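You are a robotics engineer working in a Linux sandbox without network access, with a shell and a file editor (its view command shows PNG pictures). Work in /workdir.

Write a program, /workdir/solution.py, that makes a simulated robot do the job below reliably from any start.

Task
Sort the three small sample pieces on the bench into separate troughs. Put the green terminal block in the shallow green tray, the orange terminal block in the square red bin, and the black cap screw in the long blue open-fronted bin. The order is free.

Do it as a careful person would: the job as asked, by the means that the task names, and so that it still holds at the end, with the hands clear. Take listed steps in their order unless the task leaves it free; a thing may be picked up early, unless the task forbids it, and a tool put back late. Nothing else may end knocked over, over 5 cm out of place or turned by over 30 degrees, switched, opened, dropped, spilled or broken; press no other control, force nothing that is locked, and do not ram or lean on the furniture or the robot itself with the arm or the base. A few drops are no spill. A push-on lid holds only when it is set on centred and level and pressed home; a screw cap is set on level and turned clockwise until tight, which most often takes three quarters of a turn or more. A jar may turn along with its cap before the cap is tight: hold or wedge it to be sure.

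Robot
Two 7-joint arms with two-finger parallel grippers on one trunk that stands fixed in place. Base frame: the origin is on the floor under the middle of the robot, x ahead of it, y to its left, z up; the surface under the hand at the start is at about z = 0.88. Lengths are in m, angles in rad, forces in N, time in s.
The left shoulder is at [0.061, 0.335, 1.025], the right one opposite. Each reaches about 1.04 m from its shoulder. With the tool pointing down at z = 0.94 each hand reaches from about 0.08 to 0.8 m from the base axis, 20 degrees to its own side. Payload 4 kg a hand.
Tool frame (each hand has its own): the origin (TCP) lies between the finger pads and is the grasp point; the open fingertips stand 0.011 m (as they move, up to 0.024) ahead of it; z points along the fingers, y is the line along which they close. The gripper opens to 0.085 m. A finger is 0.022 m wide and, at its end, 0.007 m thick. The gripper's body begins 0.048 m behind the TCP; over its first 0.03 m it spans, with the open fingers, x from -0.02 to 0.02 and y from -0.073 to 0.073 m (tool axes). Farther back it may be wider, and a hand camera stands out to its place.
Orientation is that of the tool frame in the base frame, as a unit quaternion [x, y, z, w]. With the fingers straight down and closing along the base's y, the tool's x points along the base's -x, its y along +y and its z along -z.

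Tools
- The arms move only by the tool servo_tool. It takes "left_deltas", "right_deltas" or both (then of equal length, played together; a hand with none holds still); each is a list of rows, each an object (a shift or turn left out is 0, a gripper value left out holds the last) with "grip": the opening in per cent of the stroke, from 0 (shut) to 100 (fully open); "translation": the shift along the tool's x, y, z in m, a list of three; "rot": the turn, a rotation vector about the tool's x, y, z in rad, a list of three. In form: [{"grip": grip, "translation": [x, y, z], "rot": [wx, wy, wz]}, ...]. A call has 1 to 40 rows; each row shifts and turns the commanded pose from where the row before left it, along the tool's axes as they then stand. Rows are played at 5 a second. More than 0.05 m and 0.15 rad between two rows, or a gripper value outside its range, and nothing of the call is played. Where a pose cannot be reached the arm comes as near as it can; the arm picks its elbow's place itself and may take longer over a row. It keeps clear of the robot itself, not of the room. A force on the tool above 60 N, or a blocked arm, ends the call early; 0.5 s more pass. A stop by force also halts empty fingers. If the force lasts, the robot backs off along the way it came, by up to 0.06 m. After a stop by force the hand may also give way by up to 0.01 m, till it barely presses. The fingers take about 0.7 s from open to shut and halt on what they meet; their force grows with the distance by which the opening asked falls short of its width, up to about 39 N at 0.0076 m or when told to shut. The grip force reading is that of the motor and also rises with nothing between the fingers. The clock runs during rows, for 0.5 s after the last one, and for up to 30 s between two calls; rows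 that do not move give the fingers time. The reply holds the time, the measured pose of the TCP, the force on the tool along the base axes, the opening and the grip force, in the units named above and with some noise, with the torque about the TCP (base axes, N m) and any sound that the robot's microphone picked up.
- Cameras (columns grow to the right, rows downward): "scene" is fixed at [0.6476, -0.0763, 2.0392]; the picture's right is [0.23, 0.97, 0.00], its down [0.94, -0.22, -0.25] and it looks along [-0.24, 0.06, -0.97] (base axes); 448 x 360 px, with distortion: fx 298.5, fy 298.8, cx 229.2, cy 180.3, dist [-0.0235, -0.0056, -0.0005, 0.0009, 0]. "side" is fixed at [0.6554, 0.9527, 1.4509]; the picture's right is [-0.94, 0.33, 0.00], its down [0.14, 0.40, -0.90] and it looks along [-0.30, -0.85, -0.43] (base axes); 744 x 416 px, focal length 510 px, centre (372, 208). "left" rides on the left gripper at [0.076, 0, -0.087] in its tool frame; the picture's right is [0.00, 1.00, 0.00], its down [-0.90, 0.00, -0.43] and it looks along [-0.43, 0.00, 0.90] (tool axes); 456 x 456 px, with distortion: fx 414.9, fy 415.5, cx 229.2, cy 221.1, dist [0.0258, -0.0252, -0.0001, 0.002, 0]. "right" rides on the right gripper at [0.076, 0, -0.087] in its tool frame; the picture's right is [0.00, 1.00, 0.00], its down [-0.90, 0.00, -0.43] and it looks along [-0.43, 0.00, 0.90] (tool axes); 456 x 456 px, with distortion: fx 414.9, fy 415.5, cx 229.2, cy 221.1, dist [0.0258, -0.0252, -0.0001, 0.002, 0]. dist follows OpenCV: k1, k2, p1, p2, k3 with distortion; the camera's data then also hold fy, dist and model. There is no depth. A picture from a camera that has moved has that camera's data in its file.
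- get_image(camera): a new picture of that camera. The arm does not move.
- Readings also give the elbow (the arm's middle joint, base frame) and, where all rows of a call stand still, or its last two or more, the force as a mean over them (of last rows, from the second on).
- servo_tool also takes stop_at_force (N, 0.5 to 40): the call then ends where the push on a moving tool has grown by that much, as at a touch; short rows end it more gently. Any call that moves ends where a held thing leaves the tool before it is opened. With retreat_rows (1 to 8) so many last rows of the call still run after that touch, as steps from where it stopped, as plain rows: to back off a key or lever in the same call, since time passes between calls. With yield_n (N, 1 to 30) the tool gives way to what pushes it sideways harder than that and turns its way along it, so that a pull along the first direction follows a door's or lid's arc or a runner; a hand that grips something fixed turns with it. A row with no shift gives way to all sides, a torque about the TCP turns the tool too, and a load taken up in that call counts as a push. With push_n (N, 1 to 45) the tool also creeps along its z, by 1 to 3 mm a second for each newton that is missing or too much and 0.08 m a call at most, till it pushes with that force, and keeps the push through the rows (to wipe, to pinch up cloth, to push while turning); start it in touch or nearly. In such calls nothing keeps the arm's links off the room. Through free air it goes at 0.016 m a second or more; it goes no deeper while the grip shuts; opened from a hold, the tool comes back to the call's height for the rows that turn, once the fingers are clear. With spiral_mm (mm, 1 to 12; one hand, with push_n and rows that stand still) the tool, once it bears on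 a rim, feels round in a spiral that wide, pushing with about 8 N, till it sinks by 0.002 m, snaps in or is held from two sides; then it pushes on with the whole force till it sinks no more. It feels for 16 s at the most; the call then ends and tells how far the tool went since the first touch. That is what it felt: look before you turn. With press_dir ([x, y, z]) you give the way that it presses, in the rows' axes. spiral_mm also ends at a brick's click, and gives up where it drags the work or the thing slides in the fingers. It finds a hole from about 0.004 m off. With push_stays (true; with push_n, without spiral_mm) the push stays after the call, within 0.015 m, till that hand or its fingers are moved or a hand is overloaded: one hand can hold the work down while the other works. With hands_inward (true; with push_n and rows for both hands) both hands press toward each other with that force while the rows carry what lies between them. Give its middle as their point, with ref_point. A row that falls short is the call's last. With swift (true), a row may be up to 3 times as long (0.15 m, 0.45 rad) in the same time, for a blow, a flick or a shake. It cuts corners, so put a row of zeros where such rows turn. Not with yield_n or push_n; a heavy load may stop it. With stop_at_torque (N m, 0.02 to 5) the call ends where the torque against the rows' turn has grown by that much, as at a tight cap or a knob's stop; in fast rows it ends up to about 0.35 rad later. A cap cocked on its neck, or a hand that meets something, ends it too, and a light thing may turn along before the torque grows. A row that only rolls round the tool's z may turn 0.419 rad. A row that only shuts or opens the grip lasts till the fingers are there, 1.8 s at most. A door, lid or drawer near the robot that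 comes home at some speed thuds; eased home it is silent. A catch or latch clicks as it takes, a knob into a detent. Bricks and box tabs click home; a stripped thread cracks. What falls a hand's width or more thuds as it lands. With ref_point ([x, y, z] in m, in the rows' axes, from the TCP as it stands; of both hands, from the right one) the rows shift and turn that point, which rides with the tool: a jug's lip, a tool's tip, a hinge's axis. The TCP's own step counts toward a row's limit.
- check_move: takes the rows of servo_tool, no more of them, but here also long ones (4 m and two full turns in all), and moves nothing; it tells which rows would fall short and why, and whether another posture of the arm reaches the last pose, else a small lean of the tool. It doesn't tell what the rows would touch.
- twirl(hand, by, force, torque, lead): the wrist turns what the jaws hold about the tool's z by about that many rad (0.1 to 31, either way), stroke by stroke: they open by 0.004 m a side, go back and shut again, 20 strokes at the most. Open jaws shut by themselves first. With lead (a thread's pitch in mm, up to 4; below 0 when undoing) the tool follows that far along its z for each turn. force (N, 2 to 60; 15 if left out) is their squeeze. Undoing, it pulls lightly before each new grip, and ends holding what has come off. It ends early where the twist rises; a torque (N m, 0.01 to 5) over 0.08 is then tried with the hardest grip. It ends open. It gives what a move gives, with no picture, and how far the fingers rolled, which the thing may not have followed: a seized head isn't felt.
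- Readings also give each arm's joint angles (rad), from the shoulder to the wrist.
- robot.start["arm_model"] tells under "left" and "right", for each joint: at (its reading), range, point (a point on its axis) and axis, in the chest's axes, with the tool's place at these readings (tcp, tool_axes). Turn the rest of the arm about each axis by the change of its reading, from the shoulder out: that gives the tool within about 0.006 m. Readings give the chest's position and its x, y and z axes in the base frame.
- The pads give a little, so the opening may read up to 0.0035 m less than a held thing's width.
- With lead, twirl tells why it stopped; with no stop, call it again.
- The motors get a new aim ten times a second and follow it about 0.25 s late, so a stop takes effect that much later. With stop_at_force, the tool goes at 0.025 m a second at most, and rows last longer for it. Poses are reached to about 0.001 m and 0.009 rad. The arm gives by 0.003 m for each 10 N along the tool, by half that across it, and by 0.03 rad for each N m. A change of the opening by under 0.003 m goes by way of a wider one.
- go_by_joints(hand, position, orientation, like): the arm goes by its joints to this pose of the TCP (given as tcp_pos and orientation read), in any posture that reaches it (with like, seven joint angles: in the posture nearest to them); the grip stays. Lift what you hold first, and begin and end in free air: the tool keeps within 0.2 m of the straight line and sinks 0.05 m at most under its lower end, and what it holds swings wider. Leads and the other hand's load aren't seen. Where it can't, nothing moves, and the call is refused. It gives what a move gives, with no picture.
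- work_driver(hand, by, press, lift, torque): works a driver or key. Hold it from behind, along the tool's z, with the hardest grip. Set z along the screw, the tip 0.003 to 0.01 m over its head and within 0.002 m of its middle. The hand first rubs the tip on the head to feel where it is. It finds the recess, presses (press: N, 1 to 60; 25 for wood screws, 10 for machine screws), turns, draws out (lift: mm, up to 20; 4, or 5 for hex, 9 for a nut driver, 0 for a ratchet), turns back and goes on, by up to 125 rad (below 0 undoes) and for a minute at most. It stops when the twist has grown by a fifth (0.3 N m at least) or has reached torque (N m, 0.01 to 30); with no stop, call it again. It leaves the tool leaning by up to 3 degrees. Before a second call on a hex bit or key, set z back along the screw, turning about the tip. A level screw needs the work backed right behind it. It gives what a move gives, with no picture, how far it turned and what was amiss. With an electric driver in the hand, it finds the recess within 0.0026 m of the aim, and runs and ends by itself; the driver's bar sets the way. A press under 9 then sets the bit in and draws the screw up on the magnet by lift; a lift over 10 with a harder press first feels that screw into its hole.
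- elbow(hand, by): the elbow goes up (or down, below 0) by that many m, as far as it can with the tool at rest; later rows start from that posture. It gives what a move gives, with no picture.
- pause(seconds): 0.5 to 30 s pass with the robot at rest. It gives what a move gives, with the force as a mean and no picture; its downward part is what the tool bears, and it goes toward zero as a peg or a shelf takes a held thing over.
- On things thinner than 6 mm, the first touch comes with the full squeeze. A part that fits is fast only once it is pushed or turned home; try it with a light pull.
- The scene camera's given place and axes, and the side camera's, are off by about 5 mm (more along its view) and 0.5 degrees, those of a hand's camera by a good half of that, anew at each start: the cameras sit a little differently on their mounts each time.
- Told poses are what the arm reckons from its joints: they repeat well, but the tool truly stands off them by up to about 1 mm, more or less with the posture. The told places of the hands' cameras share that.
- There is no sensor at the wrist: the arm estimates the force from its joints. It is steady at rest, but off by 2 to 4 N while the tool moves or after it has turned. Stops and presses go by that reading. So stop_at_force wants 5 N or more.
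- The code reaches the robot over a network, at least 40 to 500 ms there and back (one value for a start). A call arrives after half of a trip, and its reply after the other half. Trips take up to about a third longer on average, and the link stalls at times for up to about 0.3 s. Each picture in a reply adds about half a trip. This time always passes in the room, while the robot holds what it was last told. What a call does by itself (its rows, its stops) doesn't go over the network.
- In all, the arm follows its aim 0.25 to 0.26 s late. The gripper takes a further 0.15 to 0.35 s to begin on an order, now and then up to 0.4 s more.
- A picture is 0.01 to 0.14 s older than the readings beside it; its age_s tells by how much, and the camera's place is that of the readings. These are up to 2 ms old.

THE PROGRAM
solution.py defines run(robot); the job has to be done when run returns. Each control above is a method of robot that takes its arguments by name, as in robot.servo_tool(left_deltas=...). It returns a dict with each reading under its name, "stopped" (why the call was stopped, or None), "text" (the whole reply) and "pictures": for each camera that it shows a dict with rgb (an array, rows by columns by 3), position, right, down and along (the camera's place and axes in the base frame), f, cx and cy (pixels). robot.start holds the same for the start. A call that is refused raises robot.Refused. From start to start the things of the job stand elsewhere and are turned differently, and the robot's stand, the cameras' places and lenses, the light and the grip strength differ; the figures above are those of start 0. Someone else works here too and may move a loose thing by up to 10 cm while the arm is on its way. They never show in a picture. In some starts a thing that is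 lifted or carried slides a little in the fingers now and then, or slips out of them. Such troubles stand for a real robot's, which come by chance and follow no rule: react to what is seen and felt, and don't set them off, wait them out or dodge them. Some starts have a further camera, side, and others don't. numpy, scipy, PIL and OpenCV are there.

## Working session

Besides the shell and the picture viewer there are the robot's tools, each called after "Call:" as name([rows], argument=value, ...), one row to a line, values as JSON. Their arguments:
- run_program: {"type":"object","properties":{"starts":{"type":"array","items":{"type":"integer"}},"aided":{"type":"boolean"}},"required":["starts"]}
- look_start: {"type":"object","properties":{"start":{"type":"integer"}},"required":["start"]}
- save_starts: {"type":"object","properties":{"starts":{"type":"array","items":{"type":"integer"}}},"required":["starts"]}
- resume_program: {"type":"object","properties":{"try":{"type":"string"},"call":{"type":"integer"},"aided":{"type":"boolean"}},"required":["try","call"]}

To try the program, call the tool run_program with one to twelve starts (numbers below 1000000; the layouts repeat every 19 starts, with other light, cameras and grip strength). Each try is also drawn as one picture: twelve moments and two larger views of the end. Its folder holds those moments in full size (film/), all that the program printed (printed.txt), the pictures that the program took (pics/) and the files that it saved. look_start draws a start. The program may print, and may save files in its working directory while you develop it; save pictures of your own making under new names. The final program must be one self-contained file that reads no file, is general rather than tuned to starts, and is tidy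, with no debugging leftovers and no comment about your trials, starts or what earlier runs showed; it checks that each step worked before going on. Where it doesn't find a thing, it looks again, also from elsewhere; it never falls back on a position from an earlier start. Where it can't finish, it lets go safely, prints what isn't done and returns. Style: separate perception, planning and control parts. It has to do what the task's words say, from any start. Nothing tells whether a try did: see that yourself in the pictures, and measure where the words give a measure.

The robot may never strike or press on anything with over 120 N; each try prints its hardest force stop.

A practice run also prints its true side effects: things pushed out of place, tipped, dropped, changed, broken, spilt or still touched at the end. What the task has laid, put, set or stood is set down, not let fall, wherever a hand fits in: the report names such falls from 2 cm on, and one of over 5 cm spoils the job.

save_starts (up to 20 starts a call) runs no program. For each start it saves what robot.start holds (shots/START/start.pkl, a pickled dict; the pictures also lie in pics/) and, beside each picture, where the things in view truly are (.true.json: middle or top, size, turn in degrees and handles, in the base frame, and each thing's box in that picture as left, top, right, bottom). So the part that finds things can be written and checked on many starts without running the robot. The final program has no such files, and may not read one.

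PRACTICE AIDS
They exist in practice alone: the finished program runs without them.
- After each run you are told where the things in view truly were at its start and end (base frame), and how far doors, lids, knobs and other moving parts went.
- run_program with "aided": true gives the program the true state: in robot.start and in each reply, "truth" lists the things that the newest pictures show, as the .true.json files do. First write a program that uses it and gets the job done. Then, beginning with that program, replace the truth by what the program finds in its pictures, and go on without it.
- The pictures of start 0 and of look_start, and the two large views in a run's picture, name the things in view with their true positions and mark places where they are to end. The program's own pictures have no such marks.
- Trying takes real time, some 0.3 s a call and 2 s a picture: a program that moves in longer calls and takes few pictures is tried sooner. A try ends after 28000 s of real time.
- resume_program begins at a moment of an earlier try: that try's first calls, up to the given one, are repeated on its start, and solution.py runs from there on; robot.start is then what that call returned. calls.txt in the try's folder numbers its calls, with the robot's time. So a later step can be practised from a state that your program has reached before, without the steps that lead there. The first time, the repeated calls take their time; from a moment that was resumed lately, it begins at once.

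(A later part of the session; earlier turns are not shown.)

```bash
cd /workdir && sed -n 420,900p solution.py
```

```text
        unsure = grown(self.hidden if unsure is None else self.hidden | unsure, 2)
        points = points[~unsure[points[:, 1], points[:, 0]]]
        return points[::len(points) // most + 1].astype(float)

    def free_bench(self, xy, radius):
        """Whether nothing but bench shows within this radius of a place."""
        near = np.linalg.norm(self.ground[..., :2] - xy, axis=2) < radius
        return near.any() and self.bench[near].mean() > 0.99


def measured_pose(readings, side):
    return Pose(np.array(readings[side + "_tcp_pos"], float),
                Rotation.from_quat(readings[side + "_orientation"]).as_matrix())


def outline_misses(camera, shape, pose, foot, points):
    """By how many pixels the points lie outside (above 0) or inside the shape's outline."""
    misses = []
    for part in shape.parts:
        seen = camera.project(placed(part, pose, foot))
        hull = seen[cv2.convexHull(seen.astype(np.float32), returnPoints=False)[:, 0]]
        edges = np.roll(hull, -1, 0) - hull
        normals = edges[:, ::-1] * (1, -1) / np.maximum(np.linalg.norm(edges, axis=1, keepdims=True), 1e-9)
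        misses.append((points @ normals.T - (hull * normals).sum(1)).max(1))
    return np.min(misses, 0) + 0.5


def tempered(misses, scale):
    """Residuals that forgive points far inside an outline, which a label or a cover explains."""
    square = (misses / scale) ** 2
    return np.sign(misses) * np.sqrt(np.where(misses > 0, 2 * np.log1p(square / 2), square / (1 + square / 3)))


@dataclass
class Fit:
    shape: Shape
    pose: np.ndarray
    foot: float
    cost: float      # mean square of the tempered residuals
    on_edge: float   # share of the points that lie on the outline
    spread: float    # how far the place could be off along its least certain direction


def fit_shape(camera, shape, seed, foot, points, leeway=0.03):
    """The pose near the seed (whose place is known to about leeway) at which the outline runs through the points.

    A camera's place is least certain along its view, so the fit may move it that way.
    """
    start = np.array([*seed, 0.0])
    slack = np.array([leeway, leeway, 0.06 / shape.size[0], 0.003])
    per_metre = camera.pixels_per_metre((*seed[:2], foot))
    fine = max(1.0, 0.0008 * per_metre)
    weight = min(1.0, np.sqrt(30 / len(points)))

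    def misses(state):
        return outline_misses(camera.advanced(state[3]), shape, state[:3], foot, points)

    state = start
    for scale in np.geomspace(max(0.1 * shape.size[0] * per_metre, fine), fine, 3):
        pull = np.array([fine / scale] * 3 + [1.0])

        def residuals(state):
            return np.concatenate([weight * tempered(misses(state), scale), (state - start) / slack * pull])
        result = least_squares(residuals, state, x_scale=slack / 4, xtol=1e-4, ftol=1e-3, max_nfev=20)
        state = result.x
    scatter = np.linalg.inv(result.jac.T @ result.jac)[:2, :2]
    return Fit(shape, state[:3], foot, 2 * result.cost / (weight ** 2 * len(points)),
               np.mean(np.abs(misses(state)) < 2 * fine), np.sqrt(np.linalg.eigvalsh(scatter)[-1]))


def fresh_fits(view, shape, mask, foot, points):
    """Fits of a shape to a blob from seeds at all turns, best first."""
    x, y, _ = view.camera.on_level(np.argwhere(mask).mean(0)[::-1], foot + shape.size[2] / 2)
    return sorted((fit_shape(view.camera, shape, (x, y, yaw), foot, points)
                   for yaw in np.arange(0, shape.period - 0.01, np.pi / 4)), key=lambda fit: fit.cost)


def bin_blob(view, bin_):
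    """The pixels of a bin, or None if too little of it shows."""
    mask = view.coloured(bin_) & in_work_area(view.ground)
    parts = blobs(opened(mask, 1), (0.05 * view.per_metre) ** 2)
    if not parts:
        return None
    if bin_.pose is not None:
        expected = view.cover(bin_.shape, bin_.pose, bin_.foot)
        known = [part for part in parts if expected[part].mean() > 0.3]
        if known:
            return np.any(known, 0)
    return parts[0] if parts[0].sum() > (0.11 * view.per_metre) ** 2 else None


def other_bins_mask(view, bin_, bins, mask):
    return grown(np.any([view.coloured(b) for b in bins if b is not bin_], 0) & ~grown(mask, 1), 2)


def explains(view, place, mask, others):
    """Whether a bin at this place (a Fit or a Thing) takes in its blob and next to no bench."""
    cover = view.cover(place.shape, place.pose, place.foot)
    margin = 0.006 * view.per_metre + 1
    stray = mask & ~grown(cover, margin)
    bare = view.bench & ~grown(~cover | others, margin)
    return stray.sum() < 0.03 * mask.sum() and bare.sum() < 0.1 * mask.sum()


def still_stands(view, bin_, bins):
    """Whether a view agrees with a bin's known place, even from too near to show its outline."""
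    mask = bin_blob(view, bin_)
    return mask is not None and explains(view, bin_, mask, other_bins_mask(view, bin_, bins, mask))


def find_bin(view, bin_, bins):
    """The fit of a bin in a view, or None if the view doesn't settle it.

    A part of a bin is enough to refine a known place; a new place needs much of it in sight.
    """
    mask = bin_blob(view, bin_)
    if mask is None:
        return None
    others = other_bins_mask(view, bin_, bins, mask)
    points = view.outline(mask, others | ~in_work_area(view.ground))
    if len(points) < 40:
        return None
    fits = []
    if bin_.pose is not None:
        leeway = 0.005 if bin_.sharp and view.close else 0.02
        fits = [fit_shape(view.camera, shape, bin_.pose, bin_.foot, points, leeway) for shape in bin_.shapes]
        fit = min(fits, key=lambda fit: fit.cost)
        if not has_moved(bin_, fit.pose, 0.025, 0.1) and fit.on_edge > 0.6 and explains(view, fit, mask, others):
            return fit
    fits += [fresh_fits(view, shape, mask, bin_.foot, points)[0] for shape in bin_.shapes]
    fit = min(fits, key=lambda fit: fit.cost)
    much = view.share_in_sight(fit.shape, fit.pose, fit.foot) > 0.5
    return fit if much and fit.on_edge > 0.6 and explains(view, fit, mask, others) else None


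def black_mask(view):
    """Narrow patches that are much darker than what lies around them, with no colour but its reflection."""
    around = cv2.morphologyEx(view.rgb, cv2.MORPH_CLOSE, disc(0.011 * view.per_metre + 1))
    _, tint, bright = cv2.split(cv2.cvtColor(around, cv2.COLOR_RGB2HSV))
    dark = (view.value < (0.55 if view.close else 0.72) * bright) & (bright > 0.2)
    own_colour = view.saturation - 0.45 * tint
    mask = np.zeros(view.size, bool)
    for blob in blobs(dark & (own_colour < 0.4) & ~view.hidden, (0.007 * view.per_metre) ** 2):
        core = blob & (view.value <= np.median(view.value[blob]))
        if np.median(own_colour[core]) < 0.26 and view.value[blob].min() < 0.42 * np.median(bright[blob]):
            mask |= blob
    return mask


def stands_out(view, bin_pixels):
    """Where a piece shows in a bin of its own colour: yellower than the bin, and not as dark as a shaded corner."""
    smooth = cv2.GaussianBlur(view.rgb, (0, 0), 0.001 * view.per_metre + 0.3)
    hue = cv2.cvtColor(smooth, cv2.COLOR_RGB2HSV)[..., 0]
    mask = hue < np.median(hue[bin_pixels]) - 5
    for blob in blobs(mask & bin_pixels, (0.008 * view.per_metre) ** 2):
        if np.median(view.value[blob]) < 0.7 * np.median(view.value[bin_pixels]):
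            mask &= ~blob
    return mask


def piece_mask(view, piece, bins):
    """The pixels that may show the piece."""
    if piece.hues is None:
        return black_mask(view)
    mask = view.coloured(piece)
    for bin_ in bins:
        if bin_.pose is not None and bin_.hues[0] < piece.hues[1] and piece.hues[0] < bin_.hues[1]:
            cover = view.cover(bin_.shape, bin_.pose, bin_.foot)
            if (mask & cover).sum() > 50:
                mask &= ~grown(cover, 0.003 * view.per_metre + 1) | stands_out(view, mask & cover)
    mask = cv2.morphologyEx(mask.astype(np.uint8), cv2.MORPH_CLOSE, disc(0.0015 * view.per_metre + 1.3))
    return opened(filled(mask), 0.003 * view.per_metre)


def find_piece(view, piece, bins):
    """The fits of all that looks like the piece in a view."""
    length, width, _ = piece.shapes[0].size
    least_area = 0.3 * length * width
    backdrop = view.bench | np.any([view.coloured(b) for b in bins], 0)
    least_backdrop = 0.4 if piece.hues is None else 0.2     # around it; the bench's edge may run under it
    found = []
    for mask in blobs(piece_mask(view, piece, bins), 0.3 * least_area * view.per_metre ** 2):
        place = view.ground[mask].mean(0)
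        scale = view.camera.pixels_per_metre(place)
        extent = max(cv2.minAreaRect(np.argwhere(mask).astype(np.float32))[1]) + 1
        if not (in_work_area(place) and mask.sum() > least_area * scale ** 2
                and 0.022 * scale < extent < 0.065 * scale + 3) or view.hidden[grown(mask, 1)].mean() > 0.01:
            continue
        ring = grown(mask, 0.012 * scale + 2) & ~grown(mask, 0.003 * scale + 1) & ~view.hidden
        points = view.outline(mask, most=100)
        if len(points) < 10 or backdrop[ring].sum() < least_backdrop * ring.sum():
            continue
        in_bin = any(b.pose is not None and b.covers(place) for b in bins)
        foot = BENCH_Z + WALL * in_bin
        for shape in piece.shapes if in_bin or np.hypot(*place[:2]) < REACH else ():
            fit = fresh_fits(view, shape, mask, foot, points)[0]
            cover = view.cover(shape, fit.pose, foot)
            if (cover & mask).sum() > (0.62 if view.close else 0.5) * (cover | mask).sum() and fit.on_edge > 0.45:
                found.append(fit)
                break
    return found


def mount_shift(sightings):
    """The shift (tool x and y) that makes a hand camera's sightings of one piece agree, or None.

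    Each sighting is (tool axes, seen place). An error in the camera's place turns
    with the hand, so looks with the hand turned all round tell it from the true place.
    """
    if len(sightings) < 3:
        return None
    system = np.vstack([np.hstack([np.eye(2), -axes[:2, :2]]) for axes, _ in sightings])
    seen = np.concatenate([place[:2] for _, place in sightings])
    solution = np.linalg.lstsq(system, seen, rcond=None)[0]
    agree = np.abs(system @ solution - seen).max() < 0.002 and np.linalg.norm(solution[2:]) < 0.015
    return np.array([*solution[2:], 0.0]) if agree else None


class Bench:
    """What is known of the bins and pieces, kept up to date from views."""

    def __init__(self):
        self.bins, self.pieces = make_things()
        self.overview = None    # the latest scene view with the arms out of the way
        self.expected = {piece: np.array([0.45, 0.0]) for piece in self.pieces}
        self.ruled_out = {piece: [] for piece in self.pieces}

    def things_but(self, piece=None):
        return [thing for thing in self.bins + self.pieces if thing is not piece]

    def update(self, view, held=None):
        """Takes in a view; returns the things that it shows."""
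        seen = set()
        for thing in self.things_but(held):
            if thing.sorted:
                continue
            fit = find_bin(view, thing, self.bins) if thing.goal is None else self._match(view, thing)
            if fit is not None:
                seen.add(thing)
                self._adopt(thing, fit, view.close)
        return seen

    def doubt_sorted(self, view):
        """Takes back that a piece is sorted if the view shows it beside its bin and not in it."""
        for piece in self.pieces:
            fit = self._likeliest(view, piece) if piece.sorted else None
            if fit is not None and not piece.goal.covers(fit.pose, 0.01) and distance(fit.pose, piece.pose) < 0.16:
                self.lose(piece, piece.pose)

    def _likeliest(self, view, piece):
        """Of all that looks like a piece and is no part of another, the fit nearest to where it is expected."""
        taken = view.silhouette([other.to_base(part) for other in self.pieces
                                 if other is not piece and other.pose is not None for part in other.shape.parts])
        fits = [fit for fit in find_piece(view, piece, self.bins)
                if taken[view.cover(fit.shape, fit.pose, fit.foot)].mean() < 0.5
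                and (view.close or all(distance(fit.pose, place) > 0.03 for place in self.ruled_out[piece]))]
        return min(fits, key=lambda fit: distance(fit.pose, self.expected[piece]), default=None)

    def _match(self, view, piece):
        """A fit away from a piece's known place counts only in a close view that shows this place too."""
        fit = self._likeliest(view, piece)
        if fit is None or piece.pose is None or distance(fit.pose, piece.pose) < 0.03:
            return fit
        left = view.close and view.share_in_sight(piece.shape, piece.pose, piece.foot) > 0.85
        return fit if left and distance(fit.pose, piece.pose) < 0.14 else None

    def _adopt(self, thing, fit, close):
        """A fit from afar replaces one from close by only where a bin has clearly moved."""
        if thing.sharp and not close and (thing.goal is not None or not has_moved(thing, fit.pose, 0.03, 0.12)):
            return
        thing.shape, thing.pose, thing.foot = fit.shape, fit.pose, fit.foot
        thing.spread, thing.sharp = fit.spread, close
        if thing.goal is not None:
            self.expected[thing] = fit.pose[:2]

    def lose(self, piece, near=None):
        """Forgets a piece's place: it isn't where it was thought to be, or it has left the hand near there."""
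        if near is not None:
            self.expected[piece] = near[:2]
        elif piece.pose is not None:
            self.ruled_out[piece].append(piece.pose[:2])
        piece.pose, piece.sharp, piece.sorted = None, False, False


def has_moved(thing, pose, shift, angle):
    return distance(thing.pose, pose) > shift or abs(wrap(thing.pose[2] - pose[2], thing.shape.period)) > angle


# =============================================================================
# Planning
# =============================================================================

LEAST_CLEARANCE = 0.0025    # between hand and wall, on the way down to a piece or into a bin
EASY_CLEARANCE = 0.016      # more than this earns nothing
TRAVEL_CLEARANCE = 0.025
ROLL_MARGIN = 0.35          # kept from the ends of the wrist's roll
KNUCKLE_LEVEL = 0.06        # behind the TCP, where the hand is widest
LIFT = 0.035                # of the fingertips over a support, before the hand travels
RELAY_COST = 3.5            # of setting a piece down on the way and taking it anew
RELEASE_GAP = 0.004         # by which each finger opens to let go
CAMERA_PLACE = np.array([0.076, 0.0, -0.087])


def angle_between_sides(a, b, opposite):
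    """In a triangle with these three sides."""
    return np.arccos(np.clip((a ** 2 + b ** 2 - opposite ** 2) / (2 * a * b), -1.0, 1.0))


class Arm:
    """What one arm reaches with its elbow up."""

    def __init__(self, side, start):
        model = start["arm_model"][side]
        self.side = side
        self.shoulder = np.array(start["chest position"]) + (*model["point"][0][:2], model["point"][1][2])
        self.bearing_sign = np.sign(model["axis"][0][2])
        self.roll_sign = np.sign(np.dot(model["axis"][6], model["tool_axes"][2]))

    def bearing(self, position):
        return np.arctan2(*(position[:2] - self.shoulder[:2])[::-1])

    def roll(self, position, yaw):
        """The wrist's roll, from 0 to 2 pi between its two stops."""
        return (yaw - self.bearing(position)) % (2 * np.pi)

    def roll_room(self, position, yaw):
        return np.pi - abs(self.roll(position, yaw) - np.pi)

    def upright_posture(self, pose, roll):
        """About the joint angles that reach a pose with the whole arm in one vertical plane."""
        line = pose.to_base((0, 0, -WRIST_TO_TCP)) - self.shoulder
        span = np.linalg.norm(line)
        bend = np.pi - angle_between_sides(UPPER_ARM, FOREARM, span)
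        lift = np.arccos(line[2] / span) - angle_between_sides(UPPER_ARM, span, FOREARM)
        return np.array([self.bearing_sign * self.bearing(pose.position), lift, 0.0, bend, 0.0,
                         np.pi - lift - bend, self.roll_sign * (np.pi - roll)])

    def reaches(self, pose):
        line = pose.to_base((0, 0, -WRIST_TO_TCP)) - self.shoulder
        span, level = np.linalg.norm(line), np.linalg.norm(line[:2])
        if not 0.27 < span < 0.72 or level < 0.12:
            return False
        slope = np.arctan2(line[2], level) - angle_between_sides(FOREARM, span, UPPER_ARM)
        forearm = np.array([*(np.cos(slope) * line[:2] / level), np.sin(slope)])
        return forearm @ pose.axes[:, 2] > np.cos(1.93)

    def leaning_to_reach(self, pose, most=0.7):
        """The pose, leant about the knuckles as little as puts it in reach; or None."""
        pivot = pose.to_base((0, 0, -KNUCKLE_LEVEL))
        hinge = turn_z(self.bearing(pivot)) @ (0.0, -1.0, 0.0)
        for angle in np.arange(0.0, most + 1e-6, 0.02):
            axes = turn(angle * hinge) @ pose.axes if angle else pose.axes
            leant = Pose(pivot + KNUCKLE_LEVEL * axes[:, 2], axes)
            if self.reaches(leant):
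                return leant
        return None

    def parked(self, roll):
        """Beside the shoulder and off the bench, clear of the other arm and the scene camera's view."""
        position = self.shoulder + (0.19, 0.17 * np.sign(self.shoulder[1]), 0.15)
        return Pose(position, tool_axes(self.bearing(position) + np.clip(roll, 0.8, 2 * np.pi - 0.8)))


def surface_points(thing):
    """Points on the sides of a piece, or on both faces of a bin's walls."""
    length, width, height = thing.shape.size
    loops = [(length / 2, width / 2)]
    if thing.goal is None:
        loops.append((length / 2 - max(WALL, thing.shape.ledge), width / 2 - WALL))
    points = []
    for a, b in loops:
        heights = np.linspace(0, height, int(height / 0.015) + 2)[1:]
        points.append(corners(np.linspace(-a, a, int(a / 0.003) + 2), (-b, b), heights))
        points.append(corners((-a, a), np.linspace(-b, b, int(b / 0.003) + 2), heights))
    return thing.to_base(np.vstack(points))


class Obstacles:
    """The known things, as points that the hand has to clear."""

    def __init__(self, things):
        self.things = [thing for thing in things if thing.pose is not None]
        self.points = np.vstack([surface_points(thing) for thing in self.things] + [np.zeros((0, 3))])

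    def clearance(self, pose, boxes):
        """The least distance from the hand's boxes to any obstacle; 0 where they overlap."""
        offsets = self.points - pose.position
        local = offsets[(np.einsum("ij,ij->i", offsets[:, :2], offsets[:, :2]) < 0.16 ** 2)
                        & (offsets[:, 2] > -0.08)] @ pose.axes
        if not len(local):
            return np.inf
        local[:, 1] = np.abs(local[:, 1])
        gaps = np.maximum(boxes[:, None, ::2] - local, local - boxes[:, None, 1::2]).clip(0)
        return np.sqrt(np.einsum("ijk,ijk->ij", gaps, gaps).min())

    def top_near(self, xy, radius):
        near = np.linalg.norm(self.points[:, :2] - xy[:2], axis=1) < radius
        return self.points[near, 2].max(initial=BENCH_Z)

    def raised(self, pose, boxes):
        """The pose, lifted till the hand is free to travel."""
        while self.clearance(pose, boxes) < TRAVEL_CLEARANCE:
            pose = pose.shifted(0.01 * UP)
        return pose


@dataclass
class Descent:
    """A way straight down, from free air to where the fingers shut or open."""
    arm: Arm
    path: list
    opening: float
    clearance: float
    cost: float


def plan_descent(arm, bottom, opening, obstacles, most_lean, most_cost=np.inf, caution=1.0):
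    """The way down to a pose, or None where it is out of reach, too narrow or too costly."""
    def cost_at(clearance):
        return (2.5 * caution * max(0.0, 1 - clearance / EASY_CLEARANCE) ** 2 + 3 * np.linalg.norm(lowest.lean)
                + max(0.0, 0.8 - room)) if clearance > LEAST_CLEARANCE else np.inf

    room = arm.roll_room(bottom.position, bottom.yaw)
    lowest = arm.leaning_to_reach(bottom, most_lean) if room > ROLL_MARGIN else None
    boxes = hand_boxes(opening)
    if lowest is None or cost_at(obstacles.clearance(lowest, boxes)) >= most_cost:
        return None
    top = obstacles.raised(bottom.shifted(LIFT * UP), np.vstack([boxes, held_box(opening)]))
    height = top.position[2] - bottom.position[2]
    path = [arm.leaning_to_reach(bottom.shifted(rise * UP))
            for rise in np.linspace(height, 0, int(height / 0.012) + 2)]
    if any(pose is None for pose in path):
        return None
    clearance = min(obstacles.clearance(pose, boxes) for pose in path)
    cost = cost_at(clearance) + np.linalg.norm(path[0].lean)
    return Descent(arm, path, opening, clearance, cost) if cost < most_cost else None


def tips_at(xy, height, axes, width):
    """The pose with the pads' ends over xy and their lowest corner at this height."""
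    tip = tip_reach(width)
    lowest = (corners((-0.011, 0.011), (-width / 2 - 0.007, width / 2 + 0.007), (tip,)) @ axes.T)[:, 2].min()
    return Pose(np.array([*(xy[:2] - (tip - 0.006) * axes[:2, 2]), height - lowest]), axes)


def grasp_tilts(shape):
    """Leans of the hand about its x and y at which both pads still get hold of a piece."""
    rolls, pitches = (0.0, -0.11, 0.11, -0.23, 0.23), (0.0, -0.15, 0.15, -0.28, 0.28, -0.41, 0.41)
    if shape.thin:
        return [(0.0, pitch) for pitch in pitches] + [(roll, 0.0) for roll in rolls[1:3]]
    return list(product(rolls, pitches))


def plan_grasp(arm, piece, width, obstacles, hand_pose, most_cost):
    """The cheapest way for an arm to take a piece by one of its holds of this width, or None."""
    way = distance(hand_pose.position, piece.pose)
    options = sorted(((way + hold.cost + 33 * (0.009 - gap), np.hypot(*tilt), hold, gap, tilt)
                      for hold in piece.shape.holds if hold.width == width
                      for gap in (0.009, 0.006, 0.0035) for tilt in grasp_tilts(piece.shape)),
                     key=lambda option: option[0] + 4 * option[1])
    best = None
    for (cost, lean, hold, gap, tilt), flip in product(options, (0.0, np.pi)):
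        if cost + 4 * lean >= most_cost:
            break
        spot, yaw = piece.to_base((*hold.spot, 0.0)), piece.pose[2] + hold.yaw + flip
        opening = hold.span + 2 * gap
        bottom = tips_at(spot, piece.foot + piece.shape.tip_height, tool_axes(yaw) @ turn((*tilt, 0.0)), opening)
        in_view = obstacles.top_near((bottom.to_base(CAMERA_PLACE) + spot) / 2, 0.03) - BENCH_Z
        cost += 0.08 * abs(wrap(yaw - hand_pose.yaw)) + 3 * in_view
        grasp = plan_descent(arm, bottom, opening, obstacles, 0.04 if piece.shape.thin else 0.16,
                             most_cost - cost, 1 + piece.failures)
        if grasp is not None:
            grasp.cost += cost
            best, most_cost = grasp, grasp.cost
    return best


def plan_release(arm, piece, width, obstacles, hand_roll):
    """The cheapest way for an arm to set a piece that it holds at this width down in its bin, or None."""
    bin_, opening = piece.goal, width + 2 * RELEASE_GAP
    options = []
```

```bash
cd /workdir && sed -n 900,1528p solution.py | cut -c1-130 | head -330
```

```text
    options = []
    for x, y, quarter in product(np.linspace(-0.075, 0.075, 7), np.linspace(-0.04, 0.04, 5), range(4)):
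        spot, yaw = bin_.to_base((x, y, 0.0)), bin_.pose[2] + quarter * np.pi / 2
        if bin_.covers(spot, -0.045):
            options.append((4 * np.hypot(x, y) + 0.08 * abs(arm.roll(spot, yaw) - hand_roll), x, y, yaw))
    best, most_cost = None, np.inf
    for cost, x, y, yaw in sorted(options):
        if cost >= most_cost:
            break
        bottom = tips_at(bin_.to_base((x, y, 0.0)), bin_.foot + WALL + piece.shape.tip_height,
                         tool_axes(yaw), opening)
        release = plan_descent(arm, bottom, opening, obstacles, 0.3, most_cost - cost)
        if release is not None and (width < 0.015 or release.clearance > 0.006):
            release.cost += cost
            best, most_cost = release, release.cost
    return best


def plan_pick(arms, piece, obstacles, hand_poses, most_cost=30.0):
    """The cheapest grasp of a piece, or None. Its cost counts the way on: into the bin, or to a relay."""
    best = None
    widths = sorted({hold.width for hold in piece.shape.holds})
    for width, arm in product(widths, sorted(arms, key=lambda arm: distance(arm.shoulder, piece.pose))):
        release = plan_release(arm, piece, width, obstacles, np.pi)
        onward = RELAY_COST if release is None else release.cost
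        grasp = plan_grasp(arm, piece, width, obstacles, hand_poses[arm.side], most_cost - onward)
        if grasp is not None:
            grasp.cost += onward
            best, most_cost = grasp, grasp.cost
    return best


def plan_relay(arms, piece, arm, width, hand_yaw, obstacles, overview):
    """A way for an arm to set a piece down on free bench, best where it is easy to take on to its bin; or None.

    The piece's pose is taken to be the one that goes with the hand's yaw.
    """
    middle = (piece.pose[:2] + (0.45, piece.goal.pose[1] / 3)) / 2
    spots = sorted(product(np.arange(0.33, 0.63, 0.02), np.arange(-0.36, 0.40, 0.02)),
                   key=lambda spot: np.linalg.norm(spot - middle))
    free = (np.array(spot) for spot in spots if overview.free_bench(spot, 0.05)
            and obstacles.top_near(np.array(spot), 0.055) == BENCH_Z)
    opening, releases = width + 2 * RELEASE_GAP, []
    for spot, by in product(islice(free, 0, 80, 4), (0.0, 1.2, -1.2)):
        bottom = tips_at(spot, BENCH_Z + piece.shape.tip_height, tool_axes(hand_yaw + by), opening)
        release = plan_descent(arm, bottom, opening, obstacles, 0.04)
        if release is None:
            continue
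        moved = replace(piece, pose=np.array([*spot, piece.pose[2] + by]), foot=BENCH_Z)
        onward = plan_pick(arms, moved, obstacles, dict.fromkeys(SIDES, bottom), RELAY_COST)
        release.cost += RELAY_COST if onward is None else onward.cost
        releases.append(release)
        if len(releases) >= 6 and onward is not None:
            break
    return min(releases, key=lambda release: release.cost, default=None)


def plan_look(arm, target, yaw, rise, width, obstacles):
    """A pose in free air, with the fingertips so far above a target, whose camera shows it; or None."""
    boxes = np.vstack([hand_boxes(width), held_box(width)])
    pose = obstacles.raised(Pose(np.asarray(target) + (rise + tip_reach(width)) * UP, tool_axes(yaw)), boxes)
    height = pose.position[2] - target[2]
    hinge = turn_z(arm.bearing(target)) @ (0.0, -1.0, 0.0)
    for angle in np.arange(0.0, 0.75, 0.04):
        axes = turn(angle * hinge) @ pose.axes
        leant = obstacles.raised(Pose(target - axes[:, 2] * height / np.cos(angle), axes), boxes)
        if arm.reaches(leant) and arm.roll_room(leant.position, yaw) > ROLL_MARGIN / 2:
            return leant
    return None


def plan_route(arm, start, start_roll, goal, width, obstacles, laden):
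    """Poses from one place in free air to another, over all that stands between; or None.

    The hand climbs to clear the bins near its way too, since these may be moved meanwhile.
    A laden hand climbs as late as it can, so that a piece that slips doesn't fall far.
    """
    boxes = np.vstack([hand_boxes(width), held_box(width)])
    goal_roll = arm.roll(goal.position, goal.yaw)
    length = np.linalg.norm((goal.position - start.position)[:2])
    shares = np.linspace(0, 1, int(max(length / 0.015, abs(goal_roll - start_roll) / 0.15)) + 2)
    along = shares * length
    places = start.position + shares[:, None] * (goal.position - start.position)
    axes = [tool_axes(arm.bearing(place) + start_roll + share * (goal_roll - start_roll),
                      start.lean + share * (goal.lean - start.lean)) for place, share in zip(places, shares)]
    start_z, goal_z = start.position[2], goal.position[2]
    over = np.array([obstacles.top_near(place, 0.18) for place in places]) + tip_reach(width) + TRAVEL_CLEARANCE
    cruise = np.maximum.accumulate(over.clip(start_z)) if laden else max(start_z, goal_z, over.max())
    places[:-1, 2] = np.minimum(cruise, np.minimum(start_z + along, goal_z + length - along))[:-1]
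    needed = np.array([obstacles.raised(Pose(place, a), boxes).position[2] for place, a in zip(places, axes)])
    apart = np.abs(along - along[:, None]) + 0.05 * abs(goal_roll - start_roll) * np.abs(shares - shares[:, None])
    places[:, 2] = (needed - apart).max(1)
    route = [arm.leaning_to_reach(Pose(place, a)) for place, a in zip(places, axes)]
    return None if any(pose is None for pose in route) else route + [goal]


# =============================================================================
# Control
# =============================================================================

MOST_ROWS = 40
TRAVEL_STEP, TURN_STEP = 0.036, 0.14    # per row
NARROW_STEP, TOUCH_STEP = 0.005, 0.002
TOUCH_FORCE = 6.5


class Setback(Exception):
    """A step didn't work out; the job recovers and tries again."""


def resampled(poses, step):
    """One pose per row along a path, starting and ending gently."""
    positions = np.array([pose.position for pose in poses])
    rotations = Rotation.from_matrix([pose.axes for pose in poses])
    rows = np.maximum(np.linalg.norm(np.diff(positions, axis=0), axis=1) / step,
                      (rotations[1:] * rotations[:-1].inv()).magnitude() / TURN_STEP)
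    marks = np.concatenate([[0.0], np.cumsum(rows + 1e-6)])
    count = int(np.ceil(marks[-1])) + 1
    pace = np.minimum(1.0, np.minimum(np.arange(count) + 1, count - np.arange(count)) / 2)
    times = np.minimum(np.cumsum(pace) / pace.sum(), 1.0) * marks[-1]
    places = np.column_stack([np.interp(times, marks, column) for column in positions.T])
    return [Pose(*pair) for pair in zip(places, Slerp(marks, rotations)(times).as_matrix())]


class Link:
    """The robot, with its latest readings."""

    def __init__(self, robot):
        self.robot, self.readings = robot, robot.start

    def servo(self, **arguments):
        """Plays rows; returns why the call was stopped, or None."""
        self.readings = self._call(self.robot.servo_tool, **arguments)
        return self.readings["stopped"]

    def go_by_joints(self, **arguments):
        self.readings = self._call(self.robot.go_by_joints, **arguments)

    def picture(self, camera):
        return self._call(self.robot.get_image, camera=camera)["pictures"][camera]

    def _call(self, control, **arguments):
        try:
            return control(**arguments)
        except self.robot.Refused as refusal:
            raise Setback(f"the robot refused a call: {refusal}") from refusal


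class Hand:
    """One arm's moves and grip. It keeps the commanded pose, since rows build on that."""

    def __init__(self, link, arm):
        self.link, self.arm, self.side = link, arm, arm.side
        self.commanded = self.pose
        self.way_up = []    # poses back to free air, while the hand is down among the things

    @property
    def pose(self):
        return measured_pose(self.link.readings, self.side)

    @property
    def width(self):
        return self.link.readings[self.side + "_width"]

    @property
    def roll(self):
        """The wrist's roll as Arm.roll counts it; the joint's reading tells at which stop it is."""
        by_joint = np.pi - self.arm.roll_sign * self.link.readings[self.side + "_joint angles"][6]
        return by_joint + wrap(self.arm.roll(self.commanded.position, self.commanded.yaw) - by_joint)

    @property
    def twist(self):
        """How far the upper arm is turned about itself. Rolling the tool winds it up, which costs reach."""
        return abs(wrap(self.link.readings[self.side + "_joint angles"][2]))

    @property
    def is_shut(self):
        return self.width < 0.003

    def follow(self, poses, step, opening=None, guarded=False):
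        """Moves through the poses; returns why it was stopped on the way, or None."""
        targets = resampled([self.commanded, *poses], step)
        for first in range(0, len(targets), MOST_ROWS):
            rows = []
            for target in targets[first:first + MOST_ROWS]:
                axes = self.commanded.axes
                rows.append({"translation": (axes.T @ (target.position - self.commanded.position)).tolist(),
                             "rot": Rotation.from_matrix(axes.T @ target.axes).as_rotvec().tolist()})
                self.commanded = target
            stopped = self._play(rows, opening, guarded)
            if stopped:
                return stopped
        return None

    def grip(self, opening):
        """Shuts or opens the fingers. A piece that shifts between them may stop the call, so it tries twice."""
        if self._play([{}], opening):
            self._play([{}], opening)

    def _play(self, rows, opening, guarded=False):
        if opening is not None:
            rows[0]["grip"] = 100 * min(opening / STROKE, 1.0)
        guard = {"stop_at_force": TOUCH_FORCE} if guarded else {}
        stopped = self.link.servo(**{self.side + "_deltas": rows}, **guard)
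        if not stopped and not self._is_at(self.commanded):
            stopped = "the arm fell short"
        if stopped:
            self.commanded = self.pose
        return stopped

    def _is_at(self, pose):
        askew = Rotation.from_matrix(self.pose.axes.T @ pose.axes).magnitude()
        return np.linalg.norm(self.pose.position - pose.position) < 0.006 and askew < 0.04

    def straighten(self):
        """Brings the arm back to its upright posture, if it can be; the tool ends where it began."""
        pose = self.commanded
        with suppress(Setback):
            self.link.go_by_joints(hand=self.side, position=pose.position.tolist(),
                                   orientation=Rotation.from_matrix(pose.axes).as_quat().tolist(),
                                   like=self.arm.upright_posture(pose, self.roll).tolist())
        if not self._is_at(pose):
            self.commanded = self.pose

    def descend(self, path, beyond):
        """Goes down a path and so far beyond, or till it touches; returns its height over the path's end."""
        end = path[-1]
        self.way_up = path[::-1]
        near = end.position[2] + 0.008
        narrow = [pose for pose in path if pose.position[2] > near] + [end.shifted(0.008 * UP)]
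        if not self.follow(narrow, NARROW_STEP, guarded=True):
            self.follow([end.shifted(-beyond * UP)], TOUCH_STEP, guarded=True)
        return self.pose.position[2] - end.position[2]

    def ascend(self):
        """Goes back up the way it came down; returns why it was stopped, or None."""
        above = [pose for pose in self.way_up if pose.position[2] > self.pose.position[2] + 0.003]
        stopped = self.follow(above, 2.5 * NARROW_STEP) if above else None
        if not stopped:
            self.way_up = []
        return stopped


# =============================================================================
# Job
# =============================================================================

MOST_ROUNDS = 24
MOST_FAILURES = 6           # with any one piece
MOST_TWIST = 0.6            # of the upper arm, before it is straightened
LEG = 16                    # poses of a route that are played before the twist is checked
LOOK_WIDTH = 0.07           # opening of an empty hand that looks about
HIGH_LOOK = 0.17            # fingertips over a piece, to find it
LOW_LOOK = 0.06             # fingertips over a piece, to measure it before the grasp
BIN_LOOK = 0.065            # fingertips over a bin's rim, at least
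SET_DOWN_SLACK = 0.02       # a touch this far over the floor still counts as the piece's


@dataclass
class Load:
    """A piece in a hand."""
    hand: Hand
    piece: Thing
    yaw: float      # of the tool when it took the piece


class Job:
    """Sorts the pieces one by one, looking before and after each step."""

    def __init__(self, robot):
        self.link = Link(robot)
        self.arms = [Arm(side, robot.start) for side in SIDES]
        self.hands = {arm.side: Hand(self.link, arm) for arm in self.arms}
        self.bench = Bench()
        self.greys = dict.fromkeys((*SIDES, "scene"), np.float32([170, 170, 170]))
        self.mounts = {}        # measured shift of each hand's camera, in tool axes
        self.load = None

    def run(self):
        try:
            self.sort_all()
        finally:
            self.finish()

    def sort_all(self):
        for camera in ("scene", *SIDES):
            self.bench.update(self.view(camera, self.link.readings["pictures"][camera]))
        in_doubt = True
        for _ in range(MOST_ROUNDS):
            piece = None
            try:
                self.recover()
                if in_doubt or not self.waiting():
                    self.survey()
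                piece = self.next_piece()
                if piece is None:
                    return
                self.sort(piece)
                in_doubt = False
            except Setback as setback:
                piece = self.load.piece if self.load else piece
                print(f"{piece.name if piece else 'between pieces'}: {setback}")
                in_doubt = True
                if piece is not None:
                    piece.failures += 1

    def finish(self):
        for step in (self.recover, self.let_go, self.park_both):
            try:
                step()
            except Setback as setback:
                print(setback)
        for piece in self.bench.pieces:
            print(f"{piece.name} is in the {piece.goal.name}" if piece.sorted
                  else f"NOT DONE: {piece.name} is not known to be in the {piece.goal.name}")

    # --- looking ---

    def view(self, camera, picture=None):
        shift = np.zeros(3)
        if camera in self.mounts:
            shift = self.hands[camera].pose.axes @ self.mounts[camera]
        view = View(camera, picture or self.link.picture(camera), self.link.readings, shift,
                    self.greys[camera], self.load and self.load.hand.side)
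        self.greys[camera] = view.grey
        return view

    def observe(self, camera):
        """Takes a picture; returns the things that it shows."""
        return self.bench.update(self.view(camera), self.load and self.load.piece)
```

```bash
cd /workdir && sed -n 1230,1528p solution.py
```

```text
    def look(self, hand, target, rise, yaw=None, opening=LOOK_WIDTH):
        """Looks down on a place with a hand's camera; returns the things seen."""
        if yaw is None:
            yaw = hand.arm.bearing(target) + np.clip(hand.roll, 0.7, 2 * np.pi - 0.7)
        opening = None if self.load else opening
        pose = plan_look(hand.arm, target, yaw, rise, opening or hand.width, self.obstacles())
        if pose is None:
            return set()
        self.travel(hand, pose, opening)
        return self.observe(hand.side)

    def survey(self):
        """Looks over the whole bench with the arms out of the way."""
        self.park_both()
        view = self.bench.overview = self.view("scene")
        self.bench.update(view)
        self.bench.doubt_sorted(view)

    def search(self, thing):
        """Looks for a thing whose place is unknown: from above, then with the hands all over the bench."""
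        expected = self.bench.expected.get(thing, np.array([0.55, 0.0]))
        places = [np.array([x, y, BENCH_Z]) for x in (0.38, 0.58) for y in np.arange(-0.34, 0.52, 0.17)]
        places += [bin_.middle for bin_ in self.bench.bins if bin_.pose is not None]
        for place in [None] + sorted(places, key=lambda place: distance(place, expected)):
            if place is None:
                self.survey()
            else:
                self.look(self.hand_for(place), place, BENCH_Z + 0.22 - place[2])
            if thing.pose is not None:
                return
        raise Setback(f"the {thing.name} is nowhere to be seen")

    def calibrate(self, hand, piece):
        """Measures the hand camera's mounting error by looking at a piece from all round."""
        self.mounts.pop(hand.side, None)
        target, sightings = piece.middle, []
        rolls = np.pi + np.array([-0.75, -0.25, 0.25, 0.75]) * np.pi
        for roll in rolls if hand.roll < np.pi else rolls[::-1]:
            if piece in self.look(hand, target, HIGH_LOOK, hand.arm.bearing(target) + roll):
                sightings.append((hand.pose.axes, piece.pose))
        if not sightings:
            self.bench.lose(piece)
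            raise Setback("it isn't where it was seen")
        shift = mount_shift(sightings)
        if shift is not None:
            self.mounts[hand.side] = shift
        elif piece.failures < 2:
            raise Setback("the looks at it from all round don't agree")

    # --- moving ---

    def obstacles(self, but=None):
        return Obstacles(self.bench.things_but(self.load.piece if self.load else but))

    def hand_for(self, place):
        return self.hands["left" if place[1] > 0 else "right"]

    def travel(self, hand, goal, opening=None, alone=True):
        """Moves a hand through free air to a pose, with the other hand out of the way."""
        if alone:
            self.park(self.hands["right" if hand.side == "left" else "left"])
        for _ in range(12):
            self.unwind(hand)
            route = plan_route(hand.arm, hand.commanded, hand.roll, goal, max(hand.width, opening or 0),
                               self.obstacles(), self.load is not None)
            if route is None:
                break
            last = len(route) < 1.5 * LEG
            self.move(hand, route if last else route[:LEG], TRAVEL_STEP, opening)
            if last:
                return
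        raise Setback(f"no way for the {hand.side} hand")

    def move(self, hand, poses, step, opening=None):
        stopped = hand.follow(poses, step, opening)
        self.check_load()
        if stopped:
            raise Setback(f"the {hand.side} hand was stopped: {stopped}")

    def unwind(self, hand):
        """Straightens an arm that has wound up, with its hand well above all that stands near."""
        if hand.twist < MOST_TWIST:
            return
        pose = hand.commanded
        short = self.obstacles().top_near(pose.position, 0.15) + 0.09 - pose.position[2]
        if short > 0.005:
            high = hand.arm.leaning_to_reach(pose.shifted(short * UP))
            if high is None:
                return
            self.move(hand, [high], TRAVEL_STEP)
        hand.straighten()
        self.check_load()

    def park(self, hand):
        pose = hand.arm.parked(hand.roll)
        if np.linalg.norm(hand.pose.position - pose.position) > 0.03:
            self.travel(hand, pose, alone=False)

    def park_both(self):
        for hand in self.hands.values():
            self.park(hand)

    def check_load(self):
        if self.load and self.load.hand.is_shut:
            hand, piece, self.load = self.load.hand, self.load.piece, None
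            self.bench.lose(piece, hand.pose.position)
            hand.grip(2 * RELEASE_GAP)
            raise Setback("it left the fingers")

    def recover(self):
        """After a setback: brings the hands up into free air and sets down what is still held."""
        for hand in self.hands.values():
            if hand.ascend():
                raise Setback(f"the {hand.side} hand can't rise")
        self.check_load()
        if self.load and self.load.piece.failures < MOST_FAILURES:
            self.observe("scene")
            self.set_aside()
        self.let_go()

    def let_go(self):
        """Lowers what is still held onto whatever lies below, and opens there."""
        if self.load:
            hand, top = self.load.hand, self.load.hand.commanded
            hand.descend([top, top.shifted((BENCH_Z + 0.03 - top.position[2]) * UP)], 0.012)
            hand.grip(hand.width + 2 * RELEASE_GAP)
            self.bench.lose(self.load.piece, top.position)
            self.load = None
            hand.ascend()

    # --- sorting one piece ---

    def waiting(self):
        return [p for p in self.bench.pieces if not p.sorted and p.failures < MOST_FAILURES]

    def next_piece(self):
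        """The piece that is easiest to take now; taking it may make room for the others."""
        def effort(piece):
            known = piece.pose is not None and piece.goal.pose is not None
            grasp = self.plan(piece) if known else None
            return piece.failures + (50 if grasp is None else grasp.cost)
        return min(self.waiting(), key=effort, default=None)

    def plan(self, piece):
        poses = {side: hand.commanded for side, hand in self.hands.items()}
        return plan_pick(self.arms, piece, self.obstacles(piece), poses)

    def sort(self, piece):
        for thing in (piece.goal, piece):
            if thing.pose is None:
                self.search(thing)
        grasp = self.line_up(piece)
        if grasp is None:
            piece.sorted = True
            return
        hand = self.hands[grasp.arm.side]
        self.pick(hand, piece, grasp)
        in_bin = self.put_in_bin()
        if not in_bin:
            self.set_aside()
        self.confirm(hand, piece, in_bin)

    def line_up(self, piece):
        """Brings a hand over the piece till a close look and the plan agree; None if it lies in its bin."""
        for _ in range(6):
            grasp = self.plan(piece)
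            hand = self.hands[grasp.arm.side] if grasp else self.hand_for(piece.pose)
            if hand.side not in self.mounts and not piece.goal.covers(piece.pose):
                self.calibrate(hand, piece)
                grasp = self.plan(piece)
                if grasp and grasp.arm is not hand.arm:
                    continue
            before = piece.pose
            if grasp is None or not piece.sharp:
                seen = self.look(hand, piece.middle, HIGH_LOOK)
            else:
                seen = self.look(hand, piece.middle, LOW_LOOK, grasp.path[-1].yaw, grasp.opening + 0.012)
            if piece not in seen:
                if not self.find_again(hand, piece):
                    self.bench.lose(piece)
                    raise Setback("it isn't where it was seen")
            elif piece.goal.covers(piece.pose):
                return None
            elif distance(before, piece.pose) < 0.012:
                low = hand.pose.position[2] < BENCH_Z + HIGH_LOOK + 0.02
                self.observe("scene")
                grasp = self.plan(piece)
                if grasp is None:
                    raise Setback("no hand fits round it")
                if low and grasp.arm is hand.arm:
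                    return grasp
        raise Setback("it can't be lined up with a hand")

    def find_again(self, hand, piece):
        """Whether looks from higher up and from two sides show a piece that one look didn't."""
        target = piece.middle
        rolls = sorted((np.pi / 2, 3 * np.pi / 2), key=lambda roll: abs(roll - hand.roll))
        return any(piece in self.look(hand, target, HIGH_LOOK, hand.arm.bearing(target) + roll) for roll in rolls)

    def pick(self, hand, piece, grasp):
        """Takes a piece and lifts it. For a thin one the fingertips feel for the bench first."""
        self.go_over(hand, grasp.path[0], grasp.opening)
        if hand.descend(grasp.path, 0.004 if piece.shape.thin else 0.0) > 0.004:
            raise Setback("the fingers met something on the way down")
        if piece.shape.thin:
            growth = tip_reach(0.0) - tip_reach(grasp.opening)
            hand.follow([hand.commanded.shifted((0.001 + growth / 2) * UP)], TOUCH_STEP)
        hand.grip(0.0)
        if not piece.shape.could_measure(hand.width):
            width = hand.width
            if hand.is_shut:
                self.bench.lose(piece, piece.pose)
            hand.grip(grasp.opening)
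            raise Setback(f"the fingers shut to {width:.3f} m, which isn't its width")
        self.load = Load(hand, piece, hand.commanded.yaw)
        stopped = hand.ascend()
        self.check_load()
        if stopped:
            raise Setback(f"the lift was stopped: {stopped}")

    def go_over(self, hand, pose, opening=None):
        """Brings a hand to the top of a descent: straight if it is already above it."""
        if (distance(hand.commanded.position, pose.position) < 0.02
                and abs(wrap(hand.commanded.yaw - pose.yaw)) < 0.3):
            self.move(hand, [pose], TRAVEL_STEP / 2, opening)
        else:
            self.travel(hand, pose, opening)
        if opening is not None and abs(hand.width - opening) > 0.003:
            hand.grip(opening)

    def put_in_bin(self):
        """Carries the held piece over its bin, makes sure of the bin's place there and sets it down.

        Returns False, with the piece still held, where the hand can't get into the bin.
        """
        hand, piece = self.load.hand, self.load.piece
        bin_, sure = piece.goal, False
        rise = max(BIN_LOOK, BENCH_Z + HIGH_LOOK - bin_.top)
        for _ in range(7):
            release = plan_release(hand.arm, piece, hand.width, self.obstacles(), hand.roll)
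            if release is None:
                return False
            before, bottom = bin_.pose, release.path[-1]
            if sure:
                self.go_over(hand, release.path[0])
                if still_stands(self.view(hand.side), bin_, self.bench.bins) and self.set_down(release):
                    return True
                sure = False
                continue
            seen = self.look(hand, np.array([*bottom.position[:2], bin_.top]), rise, bottom.yaw)
            firm = bin_ in seen and bin_.spread < max(0.003, release.clearance / 3)
            if not firm:
                self.observe("scene")
                rise = min(rise + 0.04, BENCH_Z + 0.29 - bin_.top)
            sure = firm and not has_moved(bin_, before, 0.025, 0.15)
        raise Setback(f"it couldn't be set down in the {bin_.name}")

    def set_aside(self):
        """Sets the held piece down on free bench, for the other hand or a better hold."""
        hand, piece = self.load.hand, self.load.piece
        for _ in range(3):
            release = plan_relay(self.arms, piece, hand.arm, hand.width, self.load.yaw, self.obstacles(),
                                 self.bench.overview)
            if release is None:
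                break
            bottom = release.path[-1]
            self.look(hand, np.array([*bottom.position[:2], BENCH_Z]), LOW_LOOK + 0.03, bottom.yaw)
            if self.obstacles().clearance(bottom, hand_boxes(release.opening)) > release.clearance - 0.005:
                self.go_over(hand, release.path[0])
                if self.set_down(release):
                    return
        raise Setback("no free place to set it down")

    def set_down(self, release):
        """Lowers the held piece till it touches and lets go; False if the hand met something before."""
        hand, piece = self.load.hand, self.load.piece
        height = hand.descend(release.path, 0.008)
        self.check_load()
        landed = height < SET_DOWN_SLACK
        if landed:
            hand.grip(release.opening)
            piece.pose = np.array([*hand.pose.position[:2], piece.pose[2] + hand.pose.yaw - self.load.yaw])
            self.bench.expected[piece], self.load = piece.pose[:2], None
        if hand.ascend():
            raise Setback(f"the {hand.side} hand can't rise")
        return landed

    def confirm(self, hand, piece, in_bin):
        """Looks for the piece where it was set down; if no look shows it, the place of the touch stands."""
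        if piece not in self.look(hand, piece.middle, 2 * LOW_LOOK) and not self.find_again(hand, piece):
            print(f"{piece.name}: felt to be set down, but not seen there")
        piece.sorted = piece.goal.covers(piece.pose)
        if in_bin and not piece.sorted:
            raise Setback(f"it lies outside the {piece.goal.name}")


def run(robot):
    Job(robot).run()
```

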